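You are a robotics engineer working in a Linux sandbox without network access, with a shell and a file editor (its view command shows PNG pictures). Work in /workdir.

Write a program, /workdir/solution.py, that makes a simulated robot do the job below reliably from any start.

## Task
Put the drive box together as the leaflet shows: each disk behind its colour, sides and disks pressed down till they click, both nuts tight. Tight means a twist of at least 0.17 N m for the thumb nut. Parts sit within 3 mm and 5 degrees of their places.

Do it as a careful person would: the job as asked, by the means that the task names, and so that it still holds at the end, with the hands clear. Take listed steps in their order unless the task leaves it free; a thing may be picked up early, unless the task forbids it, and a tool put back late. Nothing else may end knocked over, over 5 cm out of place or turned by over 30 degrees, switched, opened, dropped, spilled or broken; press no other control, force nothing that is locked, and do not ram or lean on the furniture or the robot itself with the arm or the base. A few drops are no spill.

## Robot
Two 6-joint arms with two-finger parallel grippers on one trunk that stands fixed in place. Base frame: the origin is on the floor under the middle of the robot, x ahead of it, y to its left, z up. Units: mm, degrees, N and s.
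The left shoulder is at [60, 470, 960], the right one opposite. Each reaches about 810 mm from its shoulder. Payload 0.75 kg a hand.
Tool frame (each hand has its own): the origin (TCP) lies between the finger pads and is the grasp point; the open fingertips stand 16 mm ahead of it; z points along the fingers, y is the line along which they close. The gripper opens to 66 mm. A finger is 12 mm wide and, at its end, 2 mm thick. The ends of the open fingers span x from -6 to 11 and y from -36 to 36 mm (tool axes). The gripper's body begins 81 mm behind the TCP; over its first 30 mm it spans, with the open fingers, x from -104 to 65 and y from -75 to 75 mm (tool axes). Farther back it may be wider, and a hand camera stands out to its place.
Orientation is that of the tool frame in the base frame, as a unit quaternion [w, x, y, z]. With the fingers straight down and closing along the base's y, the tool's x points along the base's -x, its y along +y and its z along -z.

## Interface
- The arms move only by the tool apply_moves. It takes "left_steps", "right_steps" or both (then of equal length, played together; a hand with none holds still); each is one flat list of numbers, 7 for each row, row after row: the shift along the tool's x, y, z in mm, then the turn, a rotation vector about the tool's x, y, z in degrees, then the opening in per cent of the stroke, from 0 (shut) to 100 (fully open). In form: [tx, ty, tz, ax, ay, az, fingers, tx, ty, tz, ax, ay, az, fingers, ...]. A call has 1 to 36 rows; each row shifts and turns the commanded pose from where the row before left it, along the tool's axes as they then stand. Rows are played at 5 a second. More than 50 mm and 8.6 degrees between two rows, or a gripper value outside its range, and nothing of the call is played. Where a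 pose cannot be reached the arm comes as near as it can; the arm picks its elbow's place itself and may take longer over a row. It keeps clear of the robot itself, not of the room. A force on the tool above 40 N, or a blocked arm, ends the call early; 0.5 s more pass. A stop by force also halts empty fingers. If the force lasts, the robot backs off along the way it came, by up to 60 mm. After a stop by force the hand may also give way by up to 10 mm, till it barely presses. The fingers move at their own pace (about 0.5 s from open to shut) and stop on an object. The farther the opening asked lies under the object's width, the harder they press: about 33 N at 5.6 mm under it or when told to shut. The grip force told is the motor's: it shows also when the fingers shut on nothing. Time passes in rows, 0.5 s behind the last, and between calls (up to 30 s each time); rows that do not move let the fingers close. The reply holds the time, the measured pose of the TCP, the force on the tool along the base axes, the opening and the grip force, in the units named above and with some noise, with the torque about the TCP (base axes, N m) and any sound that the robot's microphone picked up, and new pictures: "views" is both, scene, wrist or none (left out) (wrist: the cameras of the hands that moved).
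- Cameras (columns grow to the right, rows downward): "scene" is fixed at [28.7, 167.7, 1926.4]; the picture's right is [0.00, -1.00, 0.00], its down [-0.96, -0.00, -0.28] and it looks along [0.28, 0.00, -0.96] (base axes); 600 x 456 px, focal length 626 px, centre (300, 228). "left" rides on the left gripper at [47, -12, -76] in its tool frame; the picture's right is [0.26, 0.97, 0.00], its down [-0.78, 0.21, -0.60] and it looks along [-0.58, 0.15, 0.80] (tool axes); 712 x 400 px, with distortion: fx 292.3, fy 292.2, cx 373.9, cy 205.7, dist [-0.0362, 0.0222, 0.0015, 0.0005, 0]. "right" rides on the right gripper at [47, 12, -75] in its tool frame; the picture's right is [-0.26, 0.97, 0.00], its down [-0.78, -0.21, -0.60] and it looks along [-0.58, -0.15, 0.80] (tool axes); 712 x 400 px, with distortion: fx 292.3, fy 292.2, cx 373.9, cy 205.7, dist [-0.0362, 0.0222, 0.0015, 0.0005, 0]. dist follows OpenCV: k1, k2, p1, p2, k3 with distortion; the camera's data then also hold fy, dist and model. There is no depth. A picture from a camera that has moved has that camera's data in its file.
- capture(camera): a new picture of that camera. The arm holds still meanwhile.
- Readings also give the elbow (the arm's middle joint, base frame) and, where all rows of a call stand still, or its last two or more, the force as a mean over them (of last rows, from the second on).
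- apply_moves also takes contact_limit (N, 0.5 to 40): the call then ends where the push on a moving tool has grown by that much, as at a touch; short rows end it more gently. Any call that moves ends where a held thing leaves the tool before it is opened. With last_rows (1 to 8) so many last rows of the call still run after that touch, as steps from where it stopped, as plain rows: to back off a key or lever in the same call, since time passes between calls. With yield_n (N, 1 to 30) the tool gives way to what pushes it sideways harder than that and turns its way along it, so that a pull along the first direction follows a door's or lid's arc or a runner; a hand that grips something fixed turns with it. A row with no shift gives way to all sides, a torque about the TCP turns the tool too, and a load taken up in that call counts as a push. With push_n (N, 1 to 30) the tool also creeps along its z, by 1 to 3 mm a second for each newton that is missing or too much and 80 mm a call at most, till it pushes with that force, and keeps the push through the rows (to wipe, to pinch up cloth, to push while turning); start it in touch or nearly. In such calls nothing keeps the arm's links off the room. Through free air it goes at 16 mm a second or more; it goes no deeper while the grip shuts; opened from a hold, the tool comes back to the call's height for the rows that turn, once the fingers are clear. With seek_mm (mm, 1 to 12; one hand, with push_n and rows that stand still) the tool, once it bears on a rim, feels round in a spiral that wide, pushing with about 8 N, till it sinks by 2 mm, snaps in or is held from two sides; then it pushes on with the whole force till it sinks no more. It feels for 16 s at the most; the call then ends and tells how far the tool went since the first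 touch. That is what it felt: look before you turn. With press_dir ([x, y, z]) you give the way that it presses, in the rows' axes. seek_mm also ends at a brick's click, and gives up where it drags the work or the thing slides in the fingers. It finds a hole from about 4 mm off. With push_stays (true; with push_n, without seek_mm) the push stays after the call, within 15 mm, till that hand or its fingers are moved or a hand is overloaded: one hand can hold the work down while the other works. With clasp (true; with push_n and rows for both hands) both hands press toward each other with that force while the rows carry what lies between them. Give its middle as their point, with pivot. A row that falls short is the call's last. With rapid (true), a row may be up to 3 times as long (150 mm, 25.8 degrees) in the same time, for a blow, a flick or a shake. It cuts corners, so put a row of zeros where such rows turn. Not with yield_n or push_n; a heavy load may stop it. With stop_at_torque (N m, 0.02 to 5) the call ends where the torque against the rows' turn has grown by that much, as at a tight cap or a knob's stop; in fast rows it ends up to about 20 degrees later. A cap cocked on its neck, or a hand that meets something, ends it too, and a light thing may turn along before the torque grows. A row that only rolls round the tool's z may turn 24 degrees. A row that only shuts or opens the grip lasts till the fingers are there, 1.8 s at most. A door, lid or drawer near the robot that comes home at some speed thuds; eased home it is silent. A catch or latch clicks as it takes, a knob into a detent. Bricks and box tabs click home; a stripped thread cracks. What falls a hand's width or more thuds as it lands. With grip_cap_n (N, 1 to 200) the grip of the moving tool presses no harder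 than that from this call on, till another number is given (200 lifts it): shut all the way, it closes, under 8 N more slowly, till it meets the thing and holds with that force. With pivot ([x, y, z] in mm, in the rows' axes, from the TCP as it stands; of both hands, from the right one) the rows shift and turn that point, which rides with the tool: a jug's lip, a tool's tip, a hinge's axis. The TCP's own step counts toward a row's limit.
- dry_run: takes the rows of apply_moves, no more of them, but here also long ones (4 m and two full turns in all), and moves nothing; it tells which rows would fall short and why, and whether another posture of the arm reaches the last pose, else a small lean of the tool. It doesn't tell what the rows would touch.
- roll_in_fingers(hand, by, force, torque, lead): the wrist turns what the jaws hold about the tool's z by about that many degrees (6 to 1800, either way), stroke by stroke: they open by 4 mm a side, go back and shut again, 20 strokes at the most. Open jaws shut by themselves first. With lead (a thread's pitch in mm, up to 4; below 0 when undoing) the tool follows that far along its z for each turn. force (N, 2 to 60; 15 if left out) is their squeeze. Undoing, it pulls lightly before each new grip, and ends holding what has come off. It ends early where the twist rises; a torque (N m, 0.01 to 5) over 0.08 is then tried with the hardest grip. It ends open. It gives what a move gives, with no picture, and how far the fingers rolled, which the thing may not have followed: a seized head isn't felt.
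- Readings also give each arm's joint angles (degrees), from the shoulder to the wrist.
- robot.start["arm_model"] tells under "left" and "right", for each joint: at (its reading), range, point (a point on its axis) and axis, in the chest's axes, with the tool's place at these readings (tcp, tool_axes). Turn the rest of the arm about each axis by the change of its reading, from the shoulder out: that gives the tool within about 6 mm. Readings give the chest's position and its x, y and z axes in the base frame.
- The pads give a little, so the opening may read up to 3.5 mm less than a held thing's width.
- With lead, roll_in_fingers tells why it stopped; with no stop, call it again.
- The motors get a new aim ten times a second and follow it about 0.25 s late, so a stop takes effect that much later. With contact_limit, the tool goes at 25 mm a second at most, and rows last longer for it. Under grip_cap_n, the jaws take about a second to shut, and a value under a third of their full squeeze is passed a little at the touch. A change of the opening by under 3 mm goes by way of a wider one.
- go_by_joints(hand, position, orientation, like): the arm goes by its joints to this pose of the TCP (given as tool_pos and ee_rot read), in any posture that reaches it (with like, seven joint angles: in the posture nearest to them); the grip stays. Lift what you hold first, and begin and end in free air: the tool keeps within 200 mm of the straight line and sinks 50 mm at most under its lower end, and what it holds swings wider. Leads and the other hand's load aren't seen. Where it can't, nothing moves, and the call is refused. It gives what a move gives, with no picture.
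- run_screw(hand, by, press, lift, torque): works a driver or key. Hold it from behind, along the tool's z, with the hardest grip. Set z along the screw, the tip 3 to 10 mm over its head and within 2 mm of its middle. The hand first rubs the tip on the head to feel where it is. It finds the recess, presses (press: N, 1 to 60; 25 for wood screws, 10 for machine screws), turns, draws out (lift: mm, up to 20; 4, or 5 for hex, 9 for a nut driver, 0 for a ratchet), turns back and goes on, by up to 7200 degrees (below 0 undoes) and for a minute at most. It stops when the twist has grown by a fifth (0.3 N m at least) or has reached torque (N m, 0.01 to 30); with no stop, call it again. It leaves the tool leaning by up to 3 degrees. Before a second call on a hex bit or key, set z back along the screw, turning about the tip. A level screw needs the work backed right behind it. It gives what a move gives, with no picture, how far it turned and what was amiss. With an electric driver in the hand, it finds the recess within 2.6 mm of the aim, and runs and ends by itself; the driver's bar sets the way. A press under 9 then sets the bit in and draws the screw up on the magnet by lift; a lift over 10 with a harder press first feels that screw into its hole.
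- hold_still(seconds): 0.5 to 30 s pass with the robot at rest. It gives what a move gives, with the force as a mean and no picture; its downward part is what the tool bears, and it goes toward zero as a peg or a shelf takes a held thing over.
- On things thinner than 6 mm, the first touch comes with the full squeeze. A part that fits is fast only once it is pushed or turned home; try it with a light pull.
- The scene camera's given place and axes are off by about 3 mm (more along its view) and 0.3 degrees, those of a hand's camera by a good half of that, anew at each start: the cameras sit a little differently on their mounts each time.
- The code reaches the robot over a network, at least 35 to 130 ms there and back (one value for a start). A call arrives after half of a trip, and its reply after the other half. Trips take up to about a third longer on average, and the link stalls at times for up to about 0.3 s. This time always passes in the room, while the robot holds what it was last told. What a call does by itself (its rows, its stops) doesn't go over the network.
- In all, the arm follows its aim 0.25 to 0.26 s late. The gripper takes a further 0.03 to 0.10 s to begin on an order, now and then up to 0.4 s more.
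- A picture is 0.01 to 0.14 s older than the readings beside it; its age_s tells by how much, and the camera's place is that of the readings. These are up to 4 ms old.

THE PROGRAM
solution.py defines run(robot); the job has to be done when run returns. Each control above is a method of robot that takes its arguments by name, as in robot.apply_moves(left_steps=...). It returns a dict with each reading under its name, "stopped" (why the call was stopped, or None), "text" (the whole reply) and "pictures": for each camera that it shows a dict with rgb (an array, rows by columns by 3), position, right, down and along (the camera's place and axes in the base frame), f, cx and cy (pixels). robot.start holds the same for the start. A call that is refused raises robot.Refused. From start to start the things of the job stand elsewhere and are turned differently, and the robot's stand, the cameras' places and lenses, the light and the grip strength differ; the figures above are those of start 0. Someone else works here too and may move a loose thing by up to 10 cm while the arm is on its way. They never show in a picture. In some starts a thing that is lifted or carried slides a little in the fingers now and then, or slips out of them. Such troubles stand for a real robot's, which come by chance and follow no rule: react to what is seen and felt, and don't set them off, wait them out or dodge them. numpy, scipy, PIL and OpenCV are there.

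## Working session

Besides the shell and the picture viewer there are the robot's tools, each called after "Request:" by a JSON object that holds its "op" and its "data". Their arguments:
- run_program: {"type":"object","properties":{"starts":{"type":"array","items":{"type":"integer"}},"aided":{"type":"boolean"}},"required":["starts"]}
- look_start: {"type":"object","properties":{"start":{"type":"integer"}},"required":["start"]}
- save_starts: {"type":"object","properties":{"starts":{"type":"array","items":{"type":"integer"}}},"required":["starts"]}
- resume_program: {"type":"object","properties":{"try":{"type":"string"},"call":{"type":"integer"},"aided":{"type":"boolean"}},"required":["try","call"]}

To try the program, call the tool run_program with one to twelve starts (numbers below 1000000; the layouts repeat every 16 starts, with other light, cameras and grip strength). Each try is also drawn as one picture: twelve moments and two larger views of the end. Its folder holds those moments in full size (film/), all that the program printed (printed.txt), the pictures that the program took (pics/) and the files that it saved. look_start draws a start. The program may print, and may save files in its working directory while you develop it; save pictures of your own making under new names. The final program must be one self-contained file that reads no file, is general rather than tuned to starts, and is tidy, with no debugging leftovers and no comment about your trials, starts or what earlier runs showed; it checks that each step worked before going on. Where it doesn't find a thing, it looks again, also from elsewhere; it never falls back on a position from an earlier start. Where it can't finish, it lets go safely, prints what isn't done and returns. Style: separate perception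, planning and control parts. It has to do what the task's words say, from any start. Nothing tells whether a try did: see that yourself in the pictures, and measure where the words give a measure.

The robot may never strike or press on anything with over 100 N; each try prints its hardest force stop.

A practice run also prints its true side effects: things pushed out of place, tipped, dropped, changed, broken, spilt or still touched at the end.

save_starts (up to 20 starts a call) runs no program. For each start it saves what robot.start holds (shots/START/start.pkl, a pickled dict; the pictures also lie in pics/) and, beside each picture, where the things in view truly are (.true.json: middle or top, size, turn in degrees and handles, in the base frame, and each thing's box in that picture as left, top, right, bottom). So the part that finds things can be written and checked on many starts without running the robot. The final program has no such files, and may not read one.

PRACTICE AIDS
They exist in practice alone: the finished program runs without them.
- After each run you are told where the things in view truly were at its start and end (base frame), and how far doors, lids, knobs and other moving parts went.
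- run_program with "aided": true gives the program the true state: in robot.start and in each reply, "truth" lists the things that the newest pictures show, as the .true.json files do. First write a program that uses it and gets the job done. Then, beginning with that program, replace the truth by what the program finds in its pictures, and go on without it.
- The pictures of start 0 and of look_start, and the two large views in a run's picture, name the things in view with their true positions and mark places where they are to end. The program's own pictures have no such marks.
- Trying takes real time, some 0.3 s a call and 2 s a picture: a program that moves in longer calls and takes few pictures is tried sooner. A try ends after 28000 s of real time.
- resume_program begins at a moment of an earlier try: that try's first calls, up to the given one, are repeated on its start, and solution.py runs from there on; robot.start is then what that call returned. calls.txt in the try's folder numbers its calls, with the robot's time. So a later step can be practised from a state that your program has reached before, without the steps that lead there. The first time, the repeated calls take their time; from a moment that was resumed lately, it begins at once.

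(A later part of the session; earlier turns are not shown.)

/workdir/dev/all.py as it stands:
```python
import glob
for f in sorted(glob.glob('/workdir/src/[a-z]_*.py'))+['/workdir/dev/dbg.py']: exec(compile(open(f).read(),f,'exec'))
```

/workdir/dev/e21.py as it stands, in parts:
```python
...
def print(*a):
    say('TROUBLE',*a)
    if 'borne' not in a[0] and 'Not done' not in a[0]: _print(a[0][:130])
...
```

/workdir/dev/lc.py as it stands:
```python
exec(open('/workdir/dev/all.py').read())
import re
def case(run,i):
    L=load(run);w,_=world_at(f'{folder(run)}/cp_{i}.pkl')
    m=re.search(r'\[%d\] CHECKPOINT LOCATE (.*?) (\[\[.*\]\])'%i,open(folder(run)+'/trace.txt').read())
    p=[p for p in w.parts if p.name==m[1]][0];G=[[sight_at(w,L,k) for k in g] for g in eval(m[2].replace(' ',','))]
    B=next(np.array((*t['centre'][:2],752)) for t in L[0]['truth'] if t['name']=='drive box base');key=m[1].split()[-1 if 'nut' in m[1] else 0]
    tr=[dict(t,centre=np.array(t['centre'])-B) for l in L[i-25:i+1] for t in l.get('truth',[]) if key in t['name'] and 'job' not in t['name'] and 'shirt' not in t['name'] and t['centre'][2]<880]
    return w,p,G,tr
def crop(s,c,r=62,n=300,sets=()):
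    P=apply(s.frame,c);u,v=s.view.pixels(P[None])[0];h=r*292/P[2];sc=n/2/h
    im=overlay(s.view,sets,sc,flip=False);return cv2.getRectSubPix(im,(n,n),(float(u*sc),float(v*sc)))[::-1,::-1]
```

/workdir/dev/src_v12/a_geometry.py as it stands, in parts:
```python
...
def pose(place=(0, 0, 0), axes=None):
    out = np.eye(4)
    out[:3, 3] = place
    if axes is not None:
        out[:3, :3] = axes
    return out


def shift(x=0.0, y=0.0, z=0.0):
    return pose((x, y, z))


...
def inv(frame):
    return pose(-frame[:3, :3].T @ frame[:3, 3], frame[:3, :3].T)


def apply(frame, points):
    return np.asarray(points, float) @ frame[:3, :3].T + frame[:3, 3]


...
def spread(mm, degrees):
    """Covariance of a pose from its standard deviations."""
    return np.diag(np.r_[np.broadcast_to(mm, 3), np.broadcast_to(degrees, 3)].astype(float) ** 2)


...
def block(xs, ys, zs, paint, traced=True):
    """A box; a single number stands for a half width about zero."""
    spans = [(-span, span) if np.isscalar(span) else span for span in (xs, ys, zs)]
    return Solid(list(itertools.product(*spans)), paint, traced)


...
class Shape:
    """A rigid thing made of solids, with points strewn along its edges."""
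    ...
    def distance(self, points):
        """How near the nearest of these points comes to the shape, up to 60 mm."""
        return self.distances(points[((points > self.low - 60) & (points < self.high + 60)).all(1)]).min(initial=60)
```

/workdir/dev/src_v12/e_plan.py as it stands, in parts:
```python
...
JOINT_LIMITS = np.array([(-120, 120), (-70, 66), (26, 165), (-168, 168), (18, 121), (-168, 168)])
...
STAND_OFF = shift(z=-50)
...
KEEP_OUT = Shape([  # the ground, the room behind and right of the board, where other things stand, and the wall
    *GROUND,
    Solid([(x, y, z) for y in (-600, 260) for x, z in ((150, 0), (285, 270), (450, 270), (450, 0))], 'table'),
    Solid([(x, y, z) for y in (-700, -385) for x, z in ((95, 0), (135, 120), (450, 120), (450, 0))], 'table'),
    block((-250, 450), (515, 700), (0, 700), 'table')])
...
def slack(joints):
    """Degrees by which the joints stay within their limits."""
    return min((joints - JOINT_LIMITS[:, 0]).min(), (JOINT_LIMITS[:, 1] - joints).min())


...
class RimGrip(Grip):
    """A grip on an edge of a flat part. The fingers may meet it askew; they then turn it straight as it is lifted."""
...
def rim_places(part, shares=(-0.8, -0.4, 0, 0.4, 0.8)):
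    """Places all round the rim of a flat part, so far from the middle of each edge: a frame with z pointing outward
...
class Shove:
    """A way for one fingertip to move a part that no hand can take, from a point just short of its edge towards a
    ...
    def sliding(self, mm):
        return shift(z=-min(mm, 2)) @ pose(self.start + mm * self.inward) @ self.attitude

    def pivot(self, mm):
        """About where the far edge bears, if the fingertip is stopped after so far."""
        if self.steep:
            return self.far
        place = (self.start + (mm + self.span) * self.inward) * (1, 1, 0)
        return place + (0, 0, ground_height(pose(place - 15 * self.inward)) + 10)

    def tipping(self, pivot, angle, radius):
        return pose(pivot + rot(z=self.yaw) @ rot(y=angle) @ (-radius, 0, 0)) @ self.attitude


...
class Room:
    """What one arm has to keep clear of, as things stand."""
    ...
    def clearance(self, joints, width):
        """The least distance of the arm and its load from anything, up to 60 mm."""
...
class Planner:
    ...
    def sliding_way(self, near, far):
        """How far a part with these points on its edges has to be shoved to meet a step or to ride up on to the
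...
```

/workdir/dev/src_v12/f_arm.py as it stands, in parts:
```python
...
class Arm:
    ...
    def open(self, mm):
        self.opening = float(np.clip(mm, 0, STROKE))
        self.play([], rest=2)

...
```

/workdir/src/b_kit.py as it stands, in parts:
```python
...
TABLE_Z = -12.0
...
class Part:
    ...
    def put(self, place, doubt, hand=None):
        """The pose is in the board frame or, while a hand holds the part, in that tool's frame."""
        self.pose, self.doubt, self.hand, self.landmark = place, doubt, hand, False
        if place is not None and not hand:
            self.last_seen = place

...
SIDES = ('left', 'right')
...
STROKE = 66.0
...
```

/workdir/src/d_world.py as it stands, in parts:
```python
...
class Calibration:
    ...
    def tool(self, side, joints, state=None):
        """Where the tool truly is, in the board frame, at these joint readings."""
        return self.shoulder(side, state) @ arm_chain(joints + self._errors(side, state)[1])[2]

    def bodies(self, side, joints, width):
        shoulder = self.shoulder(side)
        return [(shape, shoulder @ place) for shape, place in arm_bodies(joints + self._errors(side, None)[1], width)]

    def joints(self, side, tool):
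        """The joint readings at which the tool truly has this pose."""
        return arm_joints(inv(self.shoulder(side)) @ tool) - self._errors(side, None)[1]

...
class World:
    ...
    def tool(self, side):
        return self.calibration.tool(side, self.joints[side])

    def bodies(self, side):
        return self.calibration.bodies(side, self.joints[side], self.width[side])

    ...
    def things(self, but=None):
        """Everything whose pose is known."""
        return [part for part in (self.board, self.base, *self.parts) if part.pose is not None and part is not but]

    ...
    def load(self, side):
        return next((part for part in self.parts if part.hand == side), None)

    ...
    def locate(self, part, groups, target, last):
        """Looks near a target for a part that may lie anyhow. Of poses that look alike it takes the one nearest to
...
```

```bash
cd /workdir; cat src/e_plan.py
```

```text
# =====================================================================================================
# Planning: grips, viewpoints and free ways
# =====================================================================================================

JOINT_LIMITS = np.array([(-120, 120), (-70, 66), (26, 165), (-168, 168), (18, 121), (-168, 168)])
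EASY_ELBOW = 48
SIGHT_LINE = {'left': np.array([-0.36, 0.12, 0.925]), 'right': np.array([-0.36, -0.12, 0.925])}
PAD = np.array([3.4, 0, 10])
FINGERTIP, TIP_HALF_WIDTH = np.array([3.4, 0, 16]), 4.9
WIDE_GAP, NARROW_GAP, EMPTY = 14.0, 4.0, 0.4
LIFT, HOVER, LARGEST_DROP = 50.0, 14.0, 12
LEAST_HAND_GAP, GOOD_HAND_GAP, HANDOVER_COST = 9.0, 16.0, 75
FREE_SPOTS = [(-135, y, 0) for y in (-60, -100, -140, -180, 0, 100)] + [(0, 280, 0), (-50, 280, 0)]
STAND_OFF = shift(z=-50)
ASIDE = {'left': shift(-22, 0, -45) @ turn(y=20), 'right': shift(12, 0, -55)}  # before and after a handover
KEEP_OUT = Shape([  # the ground, the room behind and right of the board, where other things stand, and the wall
    *GROUND,
    Solid([(x, y, z) for y in (-600, 260) for x, z in ((150, 0), (285, 270), (450, 270), (450, 0))], 'table'),
    Solid([(x, y, z) for y in (-700, -385) for x, z in ((95, 0), (135, 120), (450, 120), (450, 0))], 'table'),
    block((-250, 450), (515, 700), (0, 700), 'table')])


class Trouble(Exception):
    """A step did not work."""


def slack(joints):
    """Degrees by which the joints stay within their limits."""
    return min((joints - JOINT_LIMITS[:, 0]).min(), (JOINT_LIMITS[:, 1] - joints).min())


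def looking(side, target, distance, yaw=0.0, pitch=0.0, roll=0.0):
    """Tool pose from which the hand's camera sees the target between the open fingers."""
    return aimed(target, yaw, pitch, roll) @ pose(-CAMERA_MOUNT[side][:3, 3] - distance * SIGHT_LINE[side])


def sweep(start, end):
    """A bound on how far any point of the hand moves between two joint poses."""
    return np.abs(end - start) @ (9, 9, 7, 3, 5, 2)


def raised(joints, mm):
    """The posture with the tool higher by so much; where that is out of reach, the tool also swings ahead."""
    tool, across = shift(z=mm) @ arm_chain(joints)[2], rot(z=joints[0])[:, 1]
    for swing in range(60):
        higher = arm_joints(pose(tool[:3, 3], rot(*-swing * across) @ tool[:3, :3]))
        if slack(higher) > 0 and np.abs(higher - joints).max() < 90:
            return higher
    return joints


def ways_up(joints):
    by_shoulder = [np.clip(joints + np.array([0, -1, 0, 0, 0.7, 0]) * degrees, *JOINT_LIMITS.T) for degrees in (12, 25)]
    return [raised(joints, mm) for mm in (40, 80, 120, 170)] + by_shoulder


def parked(side):
    return arm_joints(aimed((250, 60 if side == 'left' else 0, 70)))


class Grip:
    """A way to hold a part. `tool` is the tool's pose in the part's frame as the fingers shut, `hold` its pose once
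    the part hangs in them, `width` their opening as they meet the part and `room` how much wider they come."""
    lift, doubt = LIFT, spread((0.5, 0.3, 0.5), (1, 0.5, 0.7))

    def __init__(self, pad, width, yaw=0.0, pitch=0.0, cost=0.0, room=WIDE_GAP):
        self.tool = self.hold = aimed(pad, yaw, pitch) @ pose(-PAD)
        self.pad, self.width, self.room, self.pitch, self.cost = pad, width, room, pitch, cost + abs(pitch)

    def holds(self, opening):
        """Whether shut fingers with this opening have the part."""
        return max(self.width - 4.5, EMPTY) < opening < self.width + 2


class RimGrip(Grip):
    """A grip on an edge of a flat part. The fingers may meet it askew; they then turn it straight as it is lifted."""
    lift, doubt = 90.0, spread((4, 0.7, 4), (4, 5, 3))

    def __init__(self, edge, thickness, pitch, skew, bite, cost):
        width = (thickness + bite * np.sin(np.radians(abs(skew)))) / np.cos(np.radians(skew))
        super().__init__(edge[:3, 3], width, cost=cost + abs(pitch) / 2 + 4 * abs(skew) - 25 * bite, room=bite - 3)
        inward, to_tool = edge @ aimed((0, 0, 0), 0, pitch), shift(z=bite) @ pose(-FINGERTIP)
        askew = shift(y=-np.sign(skew) * thickness / 2) @ turn(x=skew) @ shift(y=np.sign(skew) * width / 2)
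        self.tool, self.hold = inward @ askew @ to_tool, inward @ to_tool

    def holds(self, opening):
        return EMPTY < opening < self.width + 5


def top_grips(part):
    """The grips from above by which a part can be taken and put in, the best first."""
    pitches = range(-10, 66, 5)
    _, half, top = part.shape.high
    if part.kind == 'backplane':
        grips = [Grip((-2, -6, 9.5 + pitch / 15), 8, 0, pitch) for pitch in (0, 10, 20)]
    elif part.kind == 'panel':
        grips = [Grip((part.top[0], y, top - 13), 7.2, -90, pitch, cost=y) for y in (15, 41) for pitch in pitches]
    elif part.kind == 'lid':
        grips = [Grip((0, 0, 11.5 + pitch / 15), 15, -90, pitch) for pitch in range(0, 31, 5)]
    elif part.kind == 'nut':
        grips = [Grip((0, 0, 8.6 + pitch / 15 - pitch ** 2 / 1500), 2 * NUT_RADIUS, 0, pitch)
                 for pitch in range(0, 41, 4)]
    elif part.name == 'controller':
        grips = [Grip((x, -4, top - 5), 10, 0, pitch, cost=x) for x in (-17, 17) for pitch in pitches]
    else:
        grips = [Grip((x, 0, top - 9), 2 * half, 0, pitch, cost=abs(x)) for x in (0, 12, -12, -24) for pitch in pitches]
    return sorted(grips, key=lambda grip: grip.cost)


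def edge_grips(part):
    """Grips on the near edge of a disk or card, which leave its top free for the other hand."""
    _, half, top = part.shape.high
    return [Grip((x, 0, top - below), 2 * half, 0, pitch) for pitch in range(30, 96, 5)
            for x, below in ((-26, 28), (-24, 12), (-26, 45)) if part.slotted]


def rim_places(part, shares=(-0.8, -0.4, 0, 0.4, 0.8)):
    """Places all round the rim of a flat part, so far from the middle of each edge: a frame with z pointing outward
    and y across the part, the part's thickness there, the way to its far edge, and a cost."""
    plate = (part.shape if part.kind == 'disk' else part.shape.solids[0]).corners
    size = np.ptp(plate, axis=0)
    thin, *wide = np.eye(3)[np.argsort(size)]
    under_pad = np.array(list(itertools.product((-5, 0, 5), np.arange(-20, 20, 0.25), (-14, -5))))
    for outward, across, share in itertools.product((*wide, *-np.array(wide)), (thin, -thin), shares):
        along = np.cross(across, outward)
        edge = pose(plate.min(0) + size / 2 * (1 + outward + share * along), np.c_[along, across, outward])
        inside = under_pad[part.shape.distances(apply(edge, under_pad)) < 0, 1]
        yield edge @ shift(y=(inside.min() + inside.max()) / 2), np.ptp(inside), abs(size @ outward), 30 * abs(share)


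def odd_grips(side, part, pitches=(0, -40, 40), skews=(0,), bites=(14,)):
    """Grips from all sides, for a part that has fallen. On a nut, the two hands' fingers stand crosswise."""
    if part.kind != 'nut':
        return [RimGrip(edge, thickness, *way, cost) for edge, thickness, _, cost in rim_places(part)
                for way in itertools.product(pitches, skews, bites)]
    return [Grip((0, 0, 6 if abs(pitch) > 125 else 10.3), 2 * NUT_RADIUS, yaw, pitch, -abs(pitch), room=8)
            for pitch in range(-165, 181, 15) for yaw in ((0, 180) if side == 'left' else (90, -90))]


class Shove:
    """A way for one fingertip to move a part that no hand can take, from a point just short of its edge towards a
    point on its far edge. A part that lies flat slides till a step stops that edge; then it is tipped over it."""
    OPENING, SHORT, PRESS = 40.0, 5.0, 8.0
    STEEP, LAST_ANGLE = 40, 93

    def __init__(self, near, far, swing=0, pitch=32, roll=90):
        self.start, self.far = np.maximum(near, (-np.inf, -np.inf, ground_height(pose(near)) + 4)), far
        self.span = np.linalg.norm(far - near) - self.SHORT
        rise = np.degrees(np.arcsin((near - far)[2] / np.linalg.norm(far - near)))
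        self.steep = rise > self.STEEP
        self.first_angle = rise * self.steep
        self.tip = FINGERTIP - (0, np.sign(roll) * self.OPENING / 2, 0)
        self.yaw = np.degrees(np.arctan2(*(far - near)[1::-1]))
        self.inward = rot(z=self.yaw)[:, 0]
        self.attitude = aimed((0, 0, 0), self.yaw + swing, pitch, roll) @ pose(-self.tip)

    def sliding(self, mm):
        return shift(z=-min(mm, 2)) @ pose(self.start + mm * self.inward) @ self.attitude

    def pivot(self, mm):
        """About where the far edge bears, if the fingertip is stopped after so far."""
        if self.steep:
            return self.far
        place = (self.start + (mm + self.span) * self.inward) * (1, 1, 0)
        return place + (0, 0, ground_height(pose(place - 15 * self.inward)) + 10)

    def tipping(self, pivot, angle, radius):
        return pose(pivot + rot(z=self.yaw) @ rot(y=angle) @ (-radius, 0, 0)) @ self.attitude


def over_seat(part, height):
    """The tool's pose when it holds a part so high over its seat."""
    return shift(z=height) @ part.seat @ inv(part.pose)


def hand_at(tool, width):
    return [(HAND, tool)] + [(shape, tool @ place) for shape, place in fingers_at(width)]


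def hand_gap(one, other, width=20):
    """The distance between two hands at these tool poses."""
    hands = hand_at(one, width), hand_at(other, width)
    clouds = [np.vstack([apply(place, shape.sparse) for shape, place in hand]) for hand in hands]
    return min(shape.distance(apply(inv(place), cloud))
               for hand, cloud in zip(hands, clouds[::-1]) for shape, place in hand)


def cheapest_first(options):
    """Sorts (cost, thing) pairs, and leaves out those of infinite cost."""
    return sorted((option for option in options if option[0] < np.inf), key=lambda option: option[0])


def beside(tool, options):
    """Those of the (cost, grip) options that leave room for another hand at this pose, the best first."""
    gaps = [min(hand_gap(tool, grip.tool, grip.width + WIDE_GAP), GOOD_HAND_GAP) for _, grip in options]
    return cheapest_first((cost - 20 * room, grip)
                          for room, (cost, grip) in zip(gaps, options) if room > LEAST_HAND_GAP)


def aside(side, tool, other):
    """Where a hand stands before and after a handover in which it and the other hand have these poses."""
    return max((tool @ way for way in (ASIDE[side], STAND_OFF)),
               key=lambda away: min(hand_gap(between(tool, away, share), other, 38) for share in (0.15, 0.5)))


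class Room:
    """What one arm has to keep clear of, as things stand."""

    def __init__(self, world, side, ignore=None, alone=False):
        self.calibration, self.side = world.calibration, side
        parts = [part for part in world.things(but=ignore) if part.kind != 'fixture']
        self.load = [(part.shape, part.pose) for part in parts if part.hand == side]
        self.bodies = []
        self.points = np.vstack([apply(each.pose, each.shape.sparse) for each in (world.board, world.base)])
        self.add([(part.shape, world.place(part)) for part in parts if part.hand != side])
        self.add([(DECK, inv(world.calibration.board()))])
        self.add([] if alone else world.bodies(OTHER[side]))

    def add(self, bodies):
        self.bodies += bodies
        self.points = np.vstack([self.points] + [apply(place, shape.sparse) for shape, place in bodies])

    def clearance(self, joints, width):
        """The least distance of the arm and its load from anything, up to 60 mm."""
        moving = self.calibration.bodies(self.side, joints, width)
        moving += [(shape, moving[1][1] @ place) for shape, place in self.load]
        corners = np.vstack([apply(place, shape.corners) for shape, place in moving])
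        distances = [shape.distance(apply(inv(place), self.points)) for shape, place in moving]
        distances += [shape.distance(apply(inv(place), corners)) for shape, place in self.bodies]
        return min(*distances, KEEP_OUT.distance(corners))

    def free_leg(self, start, end, width, needed):
        """Whether the arm keeps the clearance that the function `needed` asks for between two joint poses."""
        length, share = max(sweep(start, end), 1), 0.0
        while share < 1:
            joints = start + share * (end - start)
            room = self.clearance(joints, width)
            if room < needed(joints):
                return False
            share += max(room - 4, 10) / length
        return True

    def route(self, start, goal, width):
        """Joint poses that lead to the goal without touching anything, where need be over the top; or None."""
        ends = [(arm_chain(joints)[2], self.clearance(joints, width)) for joints in (start, goal)]
        for margin in (18.0, 9.0):
            def needed(joints, margin=margin):
                return min(margin, *(there - 2 + 0.15 * gap(tool, arm_chain(joints)[2])[0] for tool, there in ends))

            if self.free_leg(start, goal, width, needed):
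                return [goal]
            ups, downs = ([end] + [top for top in ways_up(end) if self.free_leg(end, top, width, needed)]
                          for end in (start, goal))
            ways = [[up, down] for up in ups for down in downs] + [[ups[-1], parked(self.side), downs[-1]]]
            for way in sorted(ways, key=lambda way: sum(map(sweep, [start, *way], [*way, goal]))):
                if all(self.free_leg(*leg, width, needed) for leg in zip(way, way[1:])):
                    return [stop for stop in way if stop is not start and stop is not goal] + [goal]
        return None


class Planner:
    def __init__(self, world):
        self.world, self.calibration = world, world.calibration

    def reaches(self, side, *tools, leeway=0):
        return all(slack(self.calibration.joints(side, tool)) > -leeway for tool in tools)

    def bearing(self, side, point):
        """The direction from a shoulder to a point, as a yaw."""
        x, y, _ = np.asarray(point) - self.calibration.shoulder(side)[:3, 3]
        return np.degrees(np.arctan2(y, x))

    def can_work(self, side, part, tool, width, heights, leeway=0):
        """Whether the hand reaches these heights over a pose, and clears all but the part at the first."""
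        tools = [shift(z=height) @ tool for height in heights]
        if not self.reaches(side, *tools, leeway=leeway):
            return False
        room = Room(self.world, side, ignore=part, alone=True)
        return room.clearance(self.calibration.joints(side, tools[0]), width) > 2

    def nearer_hand(self, point):
        return min(SIDES, key=lambda side: np.linalg.norm(self.calibration.shoulder(side)[:3, 3] - point))

    def likenesses(self, side, part):
        """The poses in which a part would look just as it does, the handiest for this arm first."""
        place = part.pose[:3, 3]
        bearing = self.bearing(side, place)
        if part.kind == 'nut':
            x, y, z = part.pose[:3, 2]
            if abs(z) > 0.95:
                return [pose(place, rot(z=bearing + more) @ rot(y=180 * (z < 0)))
                        for more in (0, 25, -25, 50, -50, 90, -90)]
            lying = pose(place, rot(z=np.degrees(np.arctan2(y, x))) @ rot(y=tilt(part.pose)))
            return [lying @ turn(z=quarter) for quarter in (0, 90, 180, 270)]
        if part.kind == 'lid':
            ways_round = part.pose, part.pose @ turn(z=180)
            return sorted(ways_round, key=lambda each: abs(wrap(heading(each) - 90 - bearing)))
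        return [part.pose]

    def taking(self, side, part, grip):
        """The pose of a part, or of its likeness, at which a hand can take it by this grip; None if it can't."""
        for place in self.likenesses(side, part):
            tool = place @ grip.tool
            if (apply(tool, HAND.corners)[:, 2].min() > NUT_HEIGHT + 4
                    and self.can_work(side, part, tool, grip.width + grip.room, (0, grip.lift))
                    and self.can_work(side, part, tool, grip.width, (0,))
                    and self.can_work(side, part, tool @ STAND_OFF, STROKE, (0,))):
                return place
        return None

    def can_take(self, side, part, grip):
        return self.taking(side, part, grip) is not None

    def strain(self, side, part, grip):
        """A cost for taking a part with a stretched arm, which moves less exactly; infinite if it can't be taken."""
        place = self.taking(side, part, grip)
        if place is None:
            return np.inf
        return 2 * max(EASY_ELBOW - self.calibration.joints(side, place @ grip.tool)[2], 0)

    def drop(self, side, part, tool, width, leeway=0):
        """How far over its seat a hand with this pose on the part has to let go of it; infinite if it can't.
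        `leeway` eases the margins, for a grip that has come out a little off the plan."""
        hover = part.rim + HOVER - 2 * leeway
        for height in range(0, LARGEST_DROP + 2 * leeway + 1, 2):
            if self.can_work(side, part, part.seat @ tool, width + NARROW_GAP, (height, hover), leeway):
                return height
        return np.inf

    def placing_grips(self, side, part):
        """The grips by which this hand can put a part in, each with its cost, the best first."""
        costs = [(grip.cost + 5 * self.drop(side, part, grip.tool, grip.width), grip) for grip in top_grips(part)]
        return cheapest_first(costs)

    def passing_grips(self, part):
        """The grips from which the right hand can pass a part on to be put in, each with its cost."""
        if part.slotted:
            return cheapest_first((4 * abs(grip.pitch - 85) + grip.pad[2], grip) for grip in edge_grips(part))
        return self.leading_to(self.placing_grips('left', part), 'right', part)

    @staticmethod
    def leading_to(options, side, part):
        """The odd grips of this hand that leave room for the best of the other hand's options."""
        odd = [(1500 + grip.cost, grip) for grip in odd_grips(side, part)]
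        return [option for _, best in options[:1] for option in beside(best.tool, odd)]

    def taking_over(self, side, part):
        """Lists of (cost, grip) by which this hand may take a part over. The first leads straight to the part's seat;
        with the others, this hand only holds the part while the other one takes a better grip."""
        if side == 'left':
            yield self.placing_grips(side, part)
            yield [(1000 + grip.cost, grip) for grip in top_grips(part)
                   if part.slotted and grip.pitch <= 0 < grip.pad[0]]
            yield self.leading_to(self.passing_grips(part), side, part)
        else:
            yield self.passing_grips(part)
            yield self.leading_to(self.placing_grips('left', part), side, part)
        yield [(2000 + grip.cost, grip) for grip in odd_grips(side, part)]

    def handover(self, part):
        """The grip by which the other hand is to take a held part over, and the part's pose for that."""
        for options in self.taking_over(OTHER[part.hand], part):
            for _, grip in beside(inv(part.pose), options)[:4]:
                place = self.meeting(part, grip)
                if place is not None:
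                    return grip, place
        raise Trouble(f'the {part.name} cannot be handed over')

    def first_grip(self, part):
        """The hand and the grip for taking a part up: one that can also put it in, or else hand it over well.
        The thin controller leans in its rack, and comes out of it best if it is held from above."""
        direct = cheapest_first((cost + self.strain(side, part, grip), (side, grip))
                                for side in SIDES for cost, grip in self.placing_grips(side, part))
        if direct and direct[0][0] < HANDOVER_COST * (1 + (part.name == 'controller')):
            return direct[0][1]
        options = sum(itertools.islice(self.taking_over('left', part), 2), [])
        indirect = cheapest_first((cost, ('right', grip)) for grip in edge_grips(part)
                                  if self.can_take('right', part, grip) for cost, _ in beside(grip.tool, options)[:1])
        return (indirect + direct)[0][1] if indirect + direct else None

    def moving_grip(self, part):
        """A hand and a grip by which a loose part that stands upright can be moved to a better place, or None."""
        for side, grip in itertools.product(SIDES, top_grips(part)):
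            if not part.latches and not part.slotted and self.can_take(side, part, grip):
                return side, grip
        return None

    def odd_grip(self, part):
        """A hand and a grip for taking up a part that has fallen, from as high up and with as few handovers as may be;
        or None."""
        rated = []
        for side in SIDES:
            following = next(self.taking_over(OTHER[side], part))[:12]
            grips = odd_grips(side, part, (0, -40, 40, -60, 60), range(-45, 46, 15), (14, 9, 6))
            for grip in top_grips(part) * (part.kind != 'nut') + grips:
                place = self.taking(side, part, grip)
                if place is not None:
                    tool = place @ grip.tool
                    handovers = 1 + (side == 'left') + 2 * (not beside(grip.hold, following))
                    repeats = sum(max(gap(tool, tried)) < 25 for tried in part.odd_tries)
                    rated.append((grip.cost - tilt(tool) + 40 * handovers + 200 * repeats, (side, grip)))
        return cheapest_first(rated)[0][1] if rated else None

    def sliding_way(self, near, far):
        """How far a part with these points on its edges has to be shoved to meet a step or to ride up on to the
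        board's edge; None if there is neither."""
        shove, board = Shove(near, far), self.world.board
        ahead = np.outer(np.arange(120), shove.inward)
        grounds = [ground_height(pose(middle)) for middle in (near + far) / 2 + ahead]
        return min([*np.flatnonzero(board.shape.distances(apply(inv(board.pose), far + ahead)) < 0) + 30,
                    *np.flatnonzero(np.diff(grounds) > 0) + 14], default=None)

    def shoving(self, part):
        """A hand, a shove and the length of its slide, to get a fallen part into another position."""
        options = []
        for (edge, thickness, span, _), level in itertools.product(rim_places(part, [0]), (-2, 4)):
            near, far = apply(part.pose @ edge, [(0, level - thickness / 2, z) for z in (Shove.SHORT, -span)])
            flat = (part.pose @ edge)[2, 1] > 0.8
            way = 0 if Shove(near, far).steep and level > 0 else self.sliding_way(near, far) if flat else None
            if way is None:
                continue
            for side, swing, pitch, roll in itertools.product(SIDES, range(-45, 46, 15), (32, 26, 40, 50), (90, -90)):
                shove = Shove(near, far, swing, pitch, roll)
                angles = np.linspace(max(shove.first_angle, 30), shove.LAST_ANGLE, 5)
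                tools = [shove.sliding(0), *(shove.tipping(shove.pivot(way - 25), angle, span) for angle in angles)]
                if all(self.can_work(side, part, tool, shove.OPENING, (0, 30)) for tool in tools):
                    options.append((way + abs(swing) + abs(pitch - 32) + 3 * level, (side, shove, way)))
        if not options:
            raise Trouble(f'the {part.name} lies so that no hand can take it')
        return cheapest_first(options)[0][1]

    def resting_place(self, part):
        """Where a hand can set its load down: in its rack, or on a free stretch of the board, upright if may be."""
        side, room = part.hand, Room(self.world, part.hand, alone=True)
        spots = [(spot, self.bearing(side, spot) + more) for more in (0, 30, -30, 60, -60) for spot in FREE_SPOTS]
        places = [pose(spot, rot(z=yaw + 180 - heading(inv(part.pose)))) for spot, yaw in spots]
        places += [grounded(part.shape, aimed(spot, yaw) @ part.pose) for spot, yaw in spots]
        rack, width = self.world.rack(part), self.world.width[side]
        for place in [rack] * (rack is not None) + places:
            tool = place @ inv(part.pose)
            low, high = (self.calibration.joints(side, shift(z=height) @ tool) for height in (10, LIFT))
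            if (self.can_work(side, part, tool, width, (2, LIFT)) and (place is rack or room.clearance(low, STROKE) > 8)
                    and room.route(self.world.joints[side], high, width)):
                return place
        raise Trouble(f'there is no place to set the {part.name} down')

    def retreat(self, side, tool, rise):
        """Where a hand withdraws to from this pose: so much higher, and farther off if it could not open there."""
        room, higher = Room(self.world, side), shift(z=rise) @ tool
        for more in range(0, 101, 20):
            for away in (shift(z=more) @ higher, higher @ shift(z=-more)):
                joints = self.calibration.joints(side, away)
                if slack(joints) > -3 and room.clearance(joints, STROKE) > 2:
                    return away
        return higher

    def pressing(self, part):
        """A hand, and its pose when its shut fingertips rest on top of a seated part."""
        top = apply(part.seat, part.top)
        side = self.nearer_hand(top)
        for pitch in range(0, 45, 5):
            tool = aimed(top, 0, pitch) @ pose(-FINGERTIP)
            if self.reaches(side, tool, shift(z=40) @ tool):
                return side, shift(z=TIP_HALF_WIDTH * np.sin(np.radians(pitch))) @ tool
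        raise Trouble(f'the top of the {part.name} is out of reach')

    def turning(self, nut):
        """The hand and the grip for turning a nut on its stud, and the yaws at which a stroke begins and ends."""
        side = self.nearer_hand(nut.seat[:3, 3])
        middle = self.bearing(side, nut.seat[:3, 3])

        def stroke(grip):
            def easy(yaw):
                tool = pose(nut.seat[:3, 3], rot(z=yaw)) @ shift(z=nut.rim / 2) @ grip.tool
                joints = self.calibration.joints(side, tool)
                return slack(joints) > 6 and (not grip.pitch or joints[2] > EASY_ELBOW - 8)

            return [[middle, *itertools.takewhile(easy, middle + sense * np.arange(0, 141, 5))][-1]
                    for sense in (1, -1)]

        grips = [Grip((-2.6 * (pitch == 0), 0, 10.5), 2 * NUT_RADIUS, 0, pitch) for pitch in range(0, 37, 4)]
        grip = max(grips, key=lambda grip: np.ptp(stroke(grip)) - 1.5 * grip.pitch)
        return side, grip, *stroke(grip)

    def meeting(self, part, grip):
        """A pose of a held part at which the other hand can take it by this grip, or None."""
        holds = {part.hand: inv(part.pose), OTHER[part.hand]: grip.tool}
        tools = [(side, tool) for side, hold in holds.items() for tool in (hold, aside(side, hold, holds[OTHER[side]]))]
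        rooms = {side: Room(self.world, side, alone=True) for side in SIDES}

        def ease(place):
            return min(slack(self.calibration.joints(side, place @ tool)) for side, tool in tools)

        def clear(place):
            return all(rooms[side].clearance(self.calibration.joints(side, place @ tool), STROKE) > 20
                       for side, tool in tools)

        facing = Rotation.align_vectors([(0, 1, 0)], [holds['right'][:3, 2] - holds['left'][:3, 2]])[0].as_matrix()
        between_hands = pose(-(apply(holds['left'], PAD) + apply(holds['right'], PAD)) / 2)
        upright = [turn(z=yaw) @ turn(y=lean) @ shift(z=-part.shape.high[2])
                   for yaw in (55, 70, 85) for lean in (0, 15, 30)]
        anyhow = [turn(z=yaw) @ turn(y=roll) @ pose(axes=facing) @ between_hands
                  for yaw in (-20, 0, 20) for roll in range(0, 360, 20)]
        to_board = inv(self.calibration.board())
        for attitudes, height in itertools.product((upright, anyhow), (270, 300, 340)):
            places = [to_board @ shift(x, y, USUAL_BOARD_HEIGHT + height) @ attitude
                      for x in (300, 340) for y in (-20, 30) for attitude in attitudes]
            for place in sorted(places, key=ease, reverse=True)[:6]:
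                if ease(place) > 3 and clear(place):
                    return place
        return None

    def viewpoints(self, side, target, distance, yaw, pitch, avoid=()):
        """Joint poses from which a hand's camera sees the target, nearest to the wished view first."""
        room = Room(self.world, side)
        room.add(list(avoid))
        changes = itertools.product((0, 40, 80, 140, 220, 320), (0, -15, 15, -30, 30, -50, 50), (0, -12, 12, 24, 40))
        for more, swing, nod in sorted(changes, key=lambda c: c[0] / 3 + abs(c[1]) + abs(c[2])):
            joints = self.calibration.joints(side, looking(side, target, distance + more, yaw + swing, pitch + nod))
            if slack(joints) > 0 and room.clearance(joints, STROKE) > 25:
                yield joints


CALIBRATION_VIEWS = {  # target, distance, yaw and pitch
    'right': (((0, -200, 40), 320, 10, 15), ((0, -150, 30), 260, 70, 5), ((0, -60, 30), 280, 80, 40),
              ((-20, -220, 40), 220, 10, 35)),
    'left': (((0, 60, 20), 340, 0, 0), ((0, 40, 20), 270, -80, 15), ((0, 130, 30), 280, 40, 0),
             ((0, -100, 30), 280, -45, 30))}
```

```bash
cd /workdir; cat > dev/t53.py <<'EOF'
exec(open('/workdir/dev/lc.py').read())
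import pickle
out={}
for run,i in (('053_start603',305),('053_start605',362),('053_start600',507)):
    w,p,G,tr=case(run,i);last=p.last_seen;under=apply(last,p.shape.middle)*(1,1,0)
    print(run,w.locate(p,G,under,last),p.pose.round(2));out[run]=p.pose
    c=apply(p.pose,p.shape.middle)
    cv2.imwrite(f'/tmp/{run}.png',np.hstack([crop(g[0],c,90,300) for g in G]))
pickle.dump(out,open('/tmp/poses.pkl','wb'))
cv2.imwrite('/workdir/pics/a.png',np.vstack([cv2.imread(f'/tmp/{r}.png') for r in out]))
EOF
time python3 dev/t53.py
```

```text
053_start603 True [[   1.     -0.      0.01   83.11]
 [   0.01   -0.19   -0.98 -295.86]
 [   0.      0.98   -0.19   12.78]
 [   0.      0.      0.      1.  ]]
053_start605 True [[   0.97    0.01    0.26   78.11]
 [  -0.2     0.66    0.72 -287.31]
 [  -0.17   -0.75    0.64   21.61]
 [   0.      0.      0.      1.  ]]
053_start600 True [[   0.75    0.      0.66   66.29]
 [   0.      1.     -0.   -201.8 ]
 [  -0.66    0.      0.75   17.98]
 [   0.      0.      0.      1.  ]]
real	1m41.736s
user	2m9.317s
sys	0m3.287s
```

View /workdir/pics/a.png

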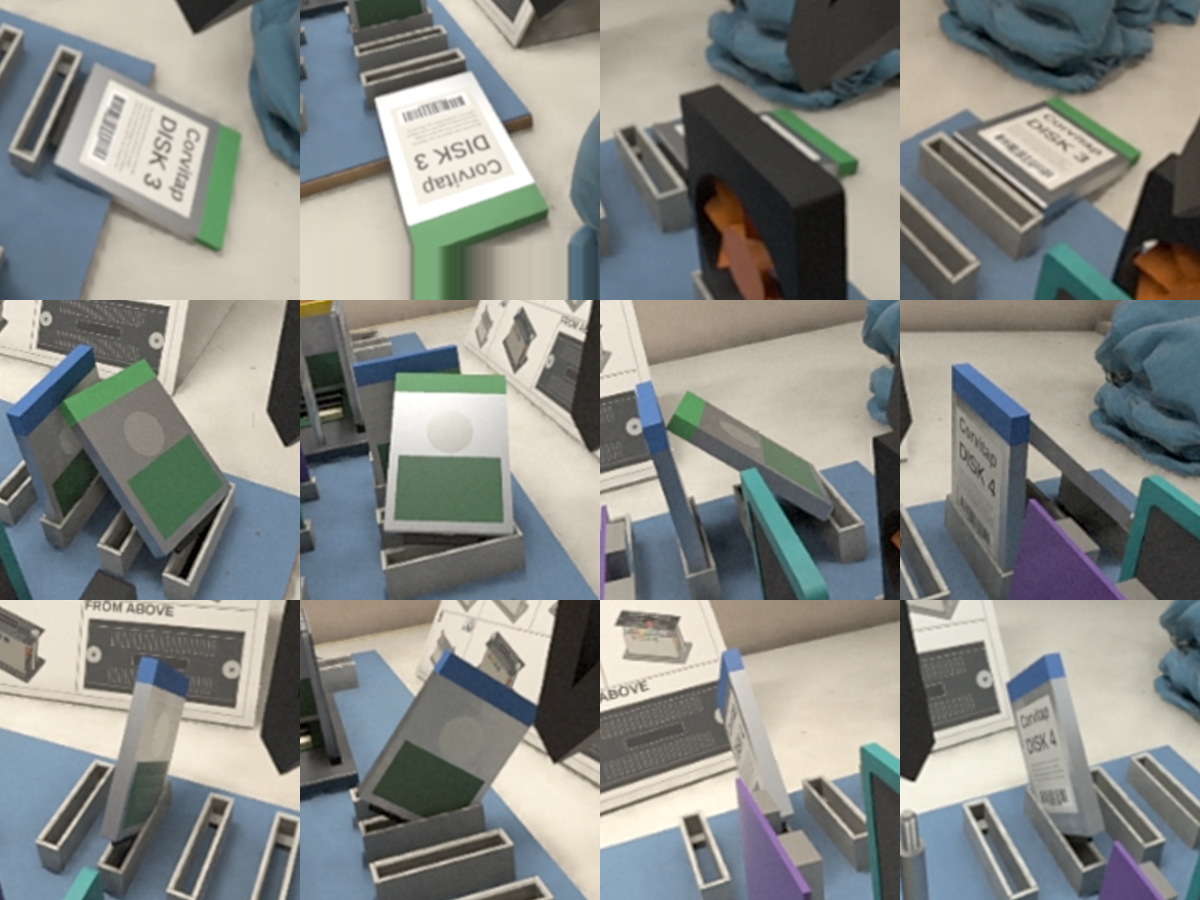

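```bash
cd /workdir; cat > dev/t54.py <<'EOF'
exec(open('/workdir/dev/lc.py').read())
import pickle,collections
P=pickle.load(open('/tmp/poses.pkl','rb'))
def why(w,side,p,tool,width,hs):
    pl=Planner(w)
    for h in hs:
        q=w.calibration.joints(side,shift(z=h)@tool)
        if slack(q)<=0: return 'reach%d@%d'%(np.argmin(np.minimum(q-JOINT_LIMITS[:,0],JOINT_LIMITS[:,1]-q)),h)
    q=w.calibration.joints(side,shift(z=hs[0])@tool);room=Room(w,side,ignore=p,alone=True)
    if room.clearance(q,width)>2: return None
    mv=w.calibration.bodies(side,q,width)
    for k,(s,pl_) in enumerate(mv):
        c=apply(pl_,s.corners)
        for j,so in enumerate(KEEP_OUT.solids):
            if Shape_[j].distance(c)<=2: return f'keep{j}/{k}'
        for t in w.things(but=p):
            if t.shape.distance(apply(inv(t.pose),c))<=2 or s.distance(apply(inv(pl_)@t.pose,t.shape.sparse))<=2: return f'{t.name}/{k}'
    return 'deck'
Shape_=[Shape([s]) if s.corners[:,0].max()<900 else Shape([block(600,700,(-40,TABLE_Z),'table')]) for s in KEEP_OUT.solids]
for run,i in (('053_start603',305),('053_start605',362),('053_start600',507)):
    w,p,G,tr=case(run,i);p.put(P[run],spread(1,1));pl=Planner(w);print('==',run)
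    if '603' in run:
        for (edge, thickness, span, _), level in itertools.product(rim_places(p, [0]), (-2, 4)):
            near, far = apply(p.pose @ edge, [(0, level - thickness / 2, z) for z in (Shove.SHORT, -span)])
            flat = (p.pose @ edge)[2, 1] > 0.8
            if not flat: continue
            way=pl.sliding_way(near,far);C=collections.Counter()
            if way is not None:
              for side, swing, pitch, roll in itertools.product(SIDES, range(-45, 46, 15), (32, 26, 40, 50), (90, -90)):
                shove = Shove(near, far, swing, pitch, roll)
                angles = np.linspace(max(shove.first_angle, 30), shove.LAST_ANGLE, 5)
                tools = [shove.sliding(0), *(shove.tipping(shove.pivot(way - 25), angle, span) for angle in angles)]
                r=[(k,why(w,side,p,t,40,(0,30))) for k,t in enumerate(tools)]
                C[side[0],next((x for x in r if x[1]),None)]+=1
            print(near.round(),far.round(),way,dict(C))
    else:
        C=collections.Counter();side='right'
        for edge,th,_,cost in rim_places(p):
          for pitch,skew,bite in itertools.product((0,-20,20,-40,40,-60,60),range(-45,46,15) if '605' in run else (0,),(14,9)):
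            g=RimGrip(edge,th,pitch,skew,bite,cost);tool=p.pose@g.tool
            r=why(w,side,p,tool,g.width+g.room,(0,g.lift)) or why(w,side,p,tool,g.width,(0,));r2=why(w,side,p,tool@STAND_OFF,STROKE,(0,)) if not r else None
            C[r or r2 and 'so '+r2]+=1
            if not r and not r2: print(edge[:3,3].round(),pitch,skew,bite,round(g.cost))
        print(dict(C))
EOF
time python3 dev/t54.py
```

```text
== 053_start603
[ 123. -349.   -4.] [  48. -350.   -5.] None {}
[ 123. -350.    2.] [  48. -351.    1.] None {}
[  84. -404.  -15.] [  83. -300.    5.] 27 {('l', (0, 'reach2@0')): 28, ('l', (0, 'reach1@0')): 26, ('l', (0, 'reach4@0')): 2, ('r', (0, 'reach4@0')): 4, ('r', (0, 'reach4@30')): 2, ('r', (0, 'keep3/3')): 1, ('r', (0, 'keep3/2')): 2, ('r', (0, 'keep3/1')): 25, ('r', (0, 'reach5@30')): 1, ('r', (0, 'reach5@0')): 2, ('r', (1, 'reach5@30')): 1, ('r', (0, 'keep2/1')): 15, ('r', (0, 'keep3/0')): 3}
[  84. -405.   -9.] [  83. -302.   11.] 28 {('l', (0, 'reach2@0')): 28, ('l', (0, 'reach1@0')): 26, ('l', (0, 'reach4@0')): 2, ('r', (0, 'reach4@0')): 4, ('r', (0, 'reach4@30')): 2, ('r', (0, 'keep3/3')): 1, ('r', (0, 'keep3/2')): 2, ('r', (0, 'keep3/1')): 25, ('r', (0, 'reach5@30')): 1, ('r', (0, 'reach5@0')): 2, ('r', (1, 'reach5@30')): 1, ('r', (0, 'keep2/1')): 15, ('r', (0, 'keep3/0')): 3}
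[  43. -350.   -5.] [ 118. -349.   -4.] None {}
[  43. -351.    1.] [ 118. -351.    2.] None {}
[  83. -296.    6.] [  84. -399.  -14.] 30 {('l', (0, 'reach2@0')): 33, ('l', (0, 'reach5@0')): 1, ('l', (0, 'reach1@0')): 22, ('r', (0, 'blue disk/1')): 28, ('r', (0, 'reach1@0')): 15, ('r', (0, 'board/2')): 2, ('r', (0, 'board/3')): 2, ('r', (0, 'keep2/1')): 4, ('r', (0, 'board/1')): 4, ('r', (0, 'filter/1')): 1}
[  83. -297.   12.] [  84. -400.   -8.] None {}
== 053_start605
{'reach1@0': 2193, 'reach4@0': 662, 'reach2@0': 632, 'filter/1': 71, 'board/1': 15, 'controller/1': 44, 'reach4@90': 7, 'keep1/1': 18, 'keep0/1': 130, 'reach3@0': 112, 'fan/1': 21, 'reach2@90': 7, 'blue disk/3': 4, 'blue disk/2': 3, 'filter/2': 1}
== 053_start600
{'reach1@0': 276, 'reach4@0': 108, 'reach2@0': 140, 'controller/1': 27, 'reach2@90': 3, 'filter/1': 2, 'board/1': 2, 'keep0/1': 2}
real	0m16.298s
user	0m17.557s
sys	0m0.282s
```

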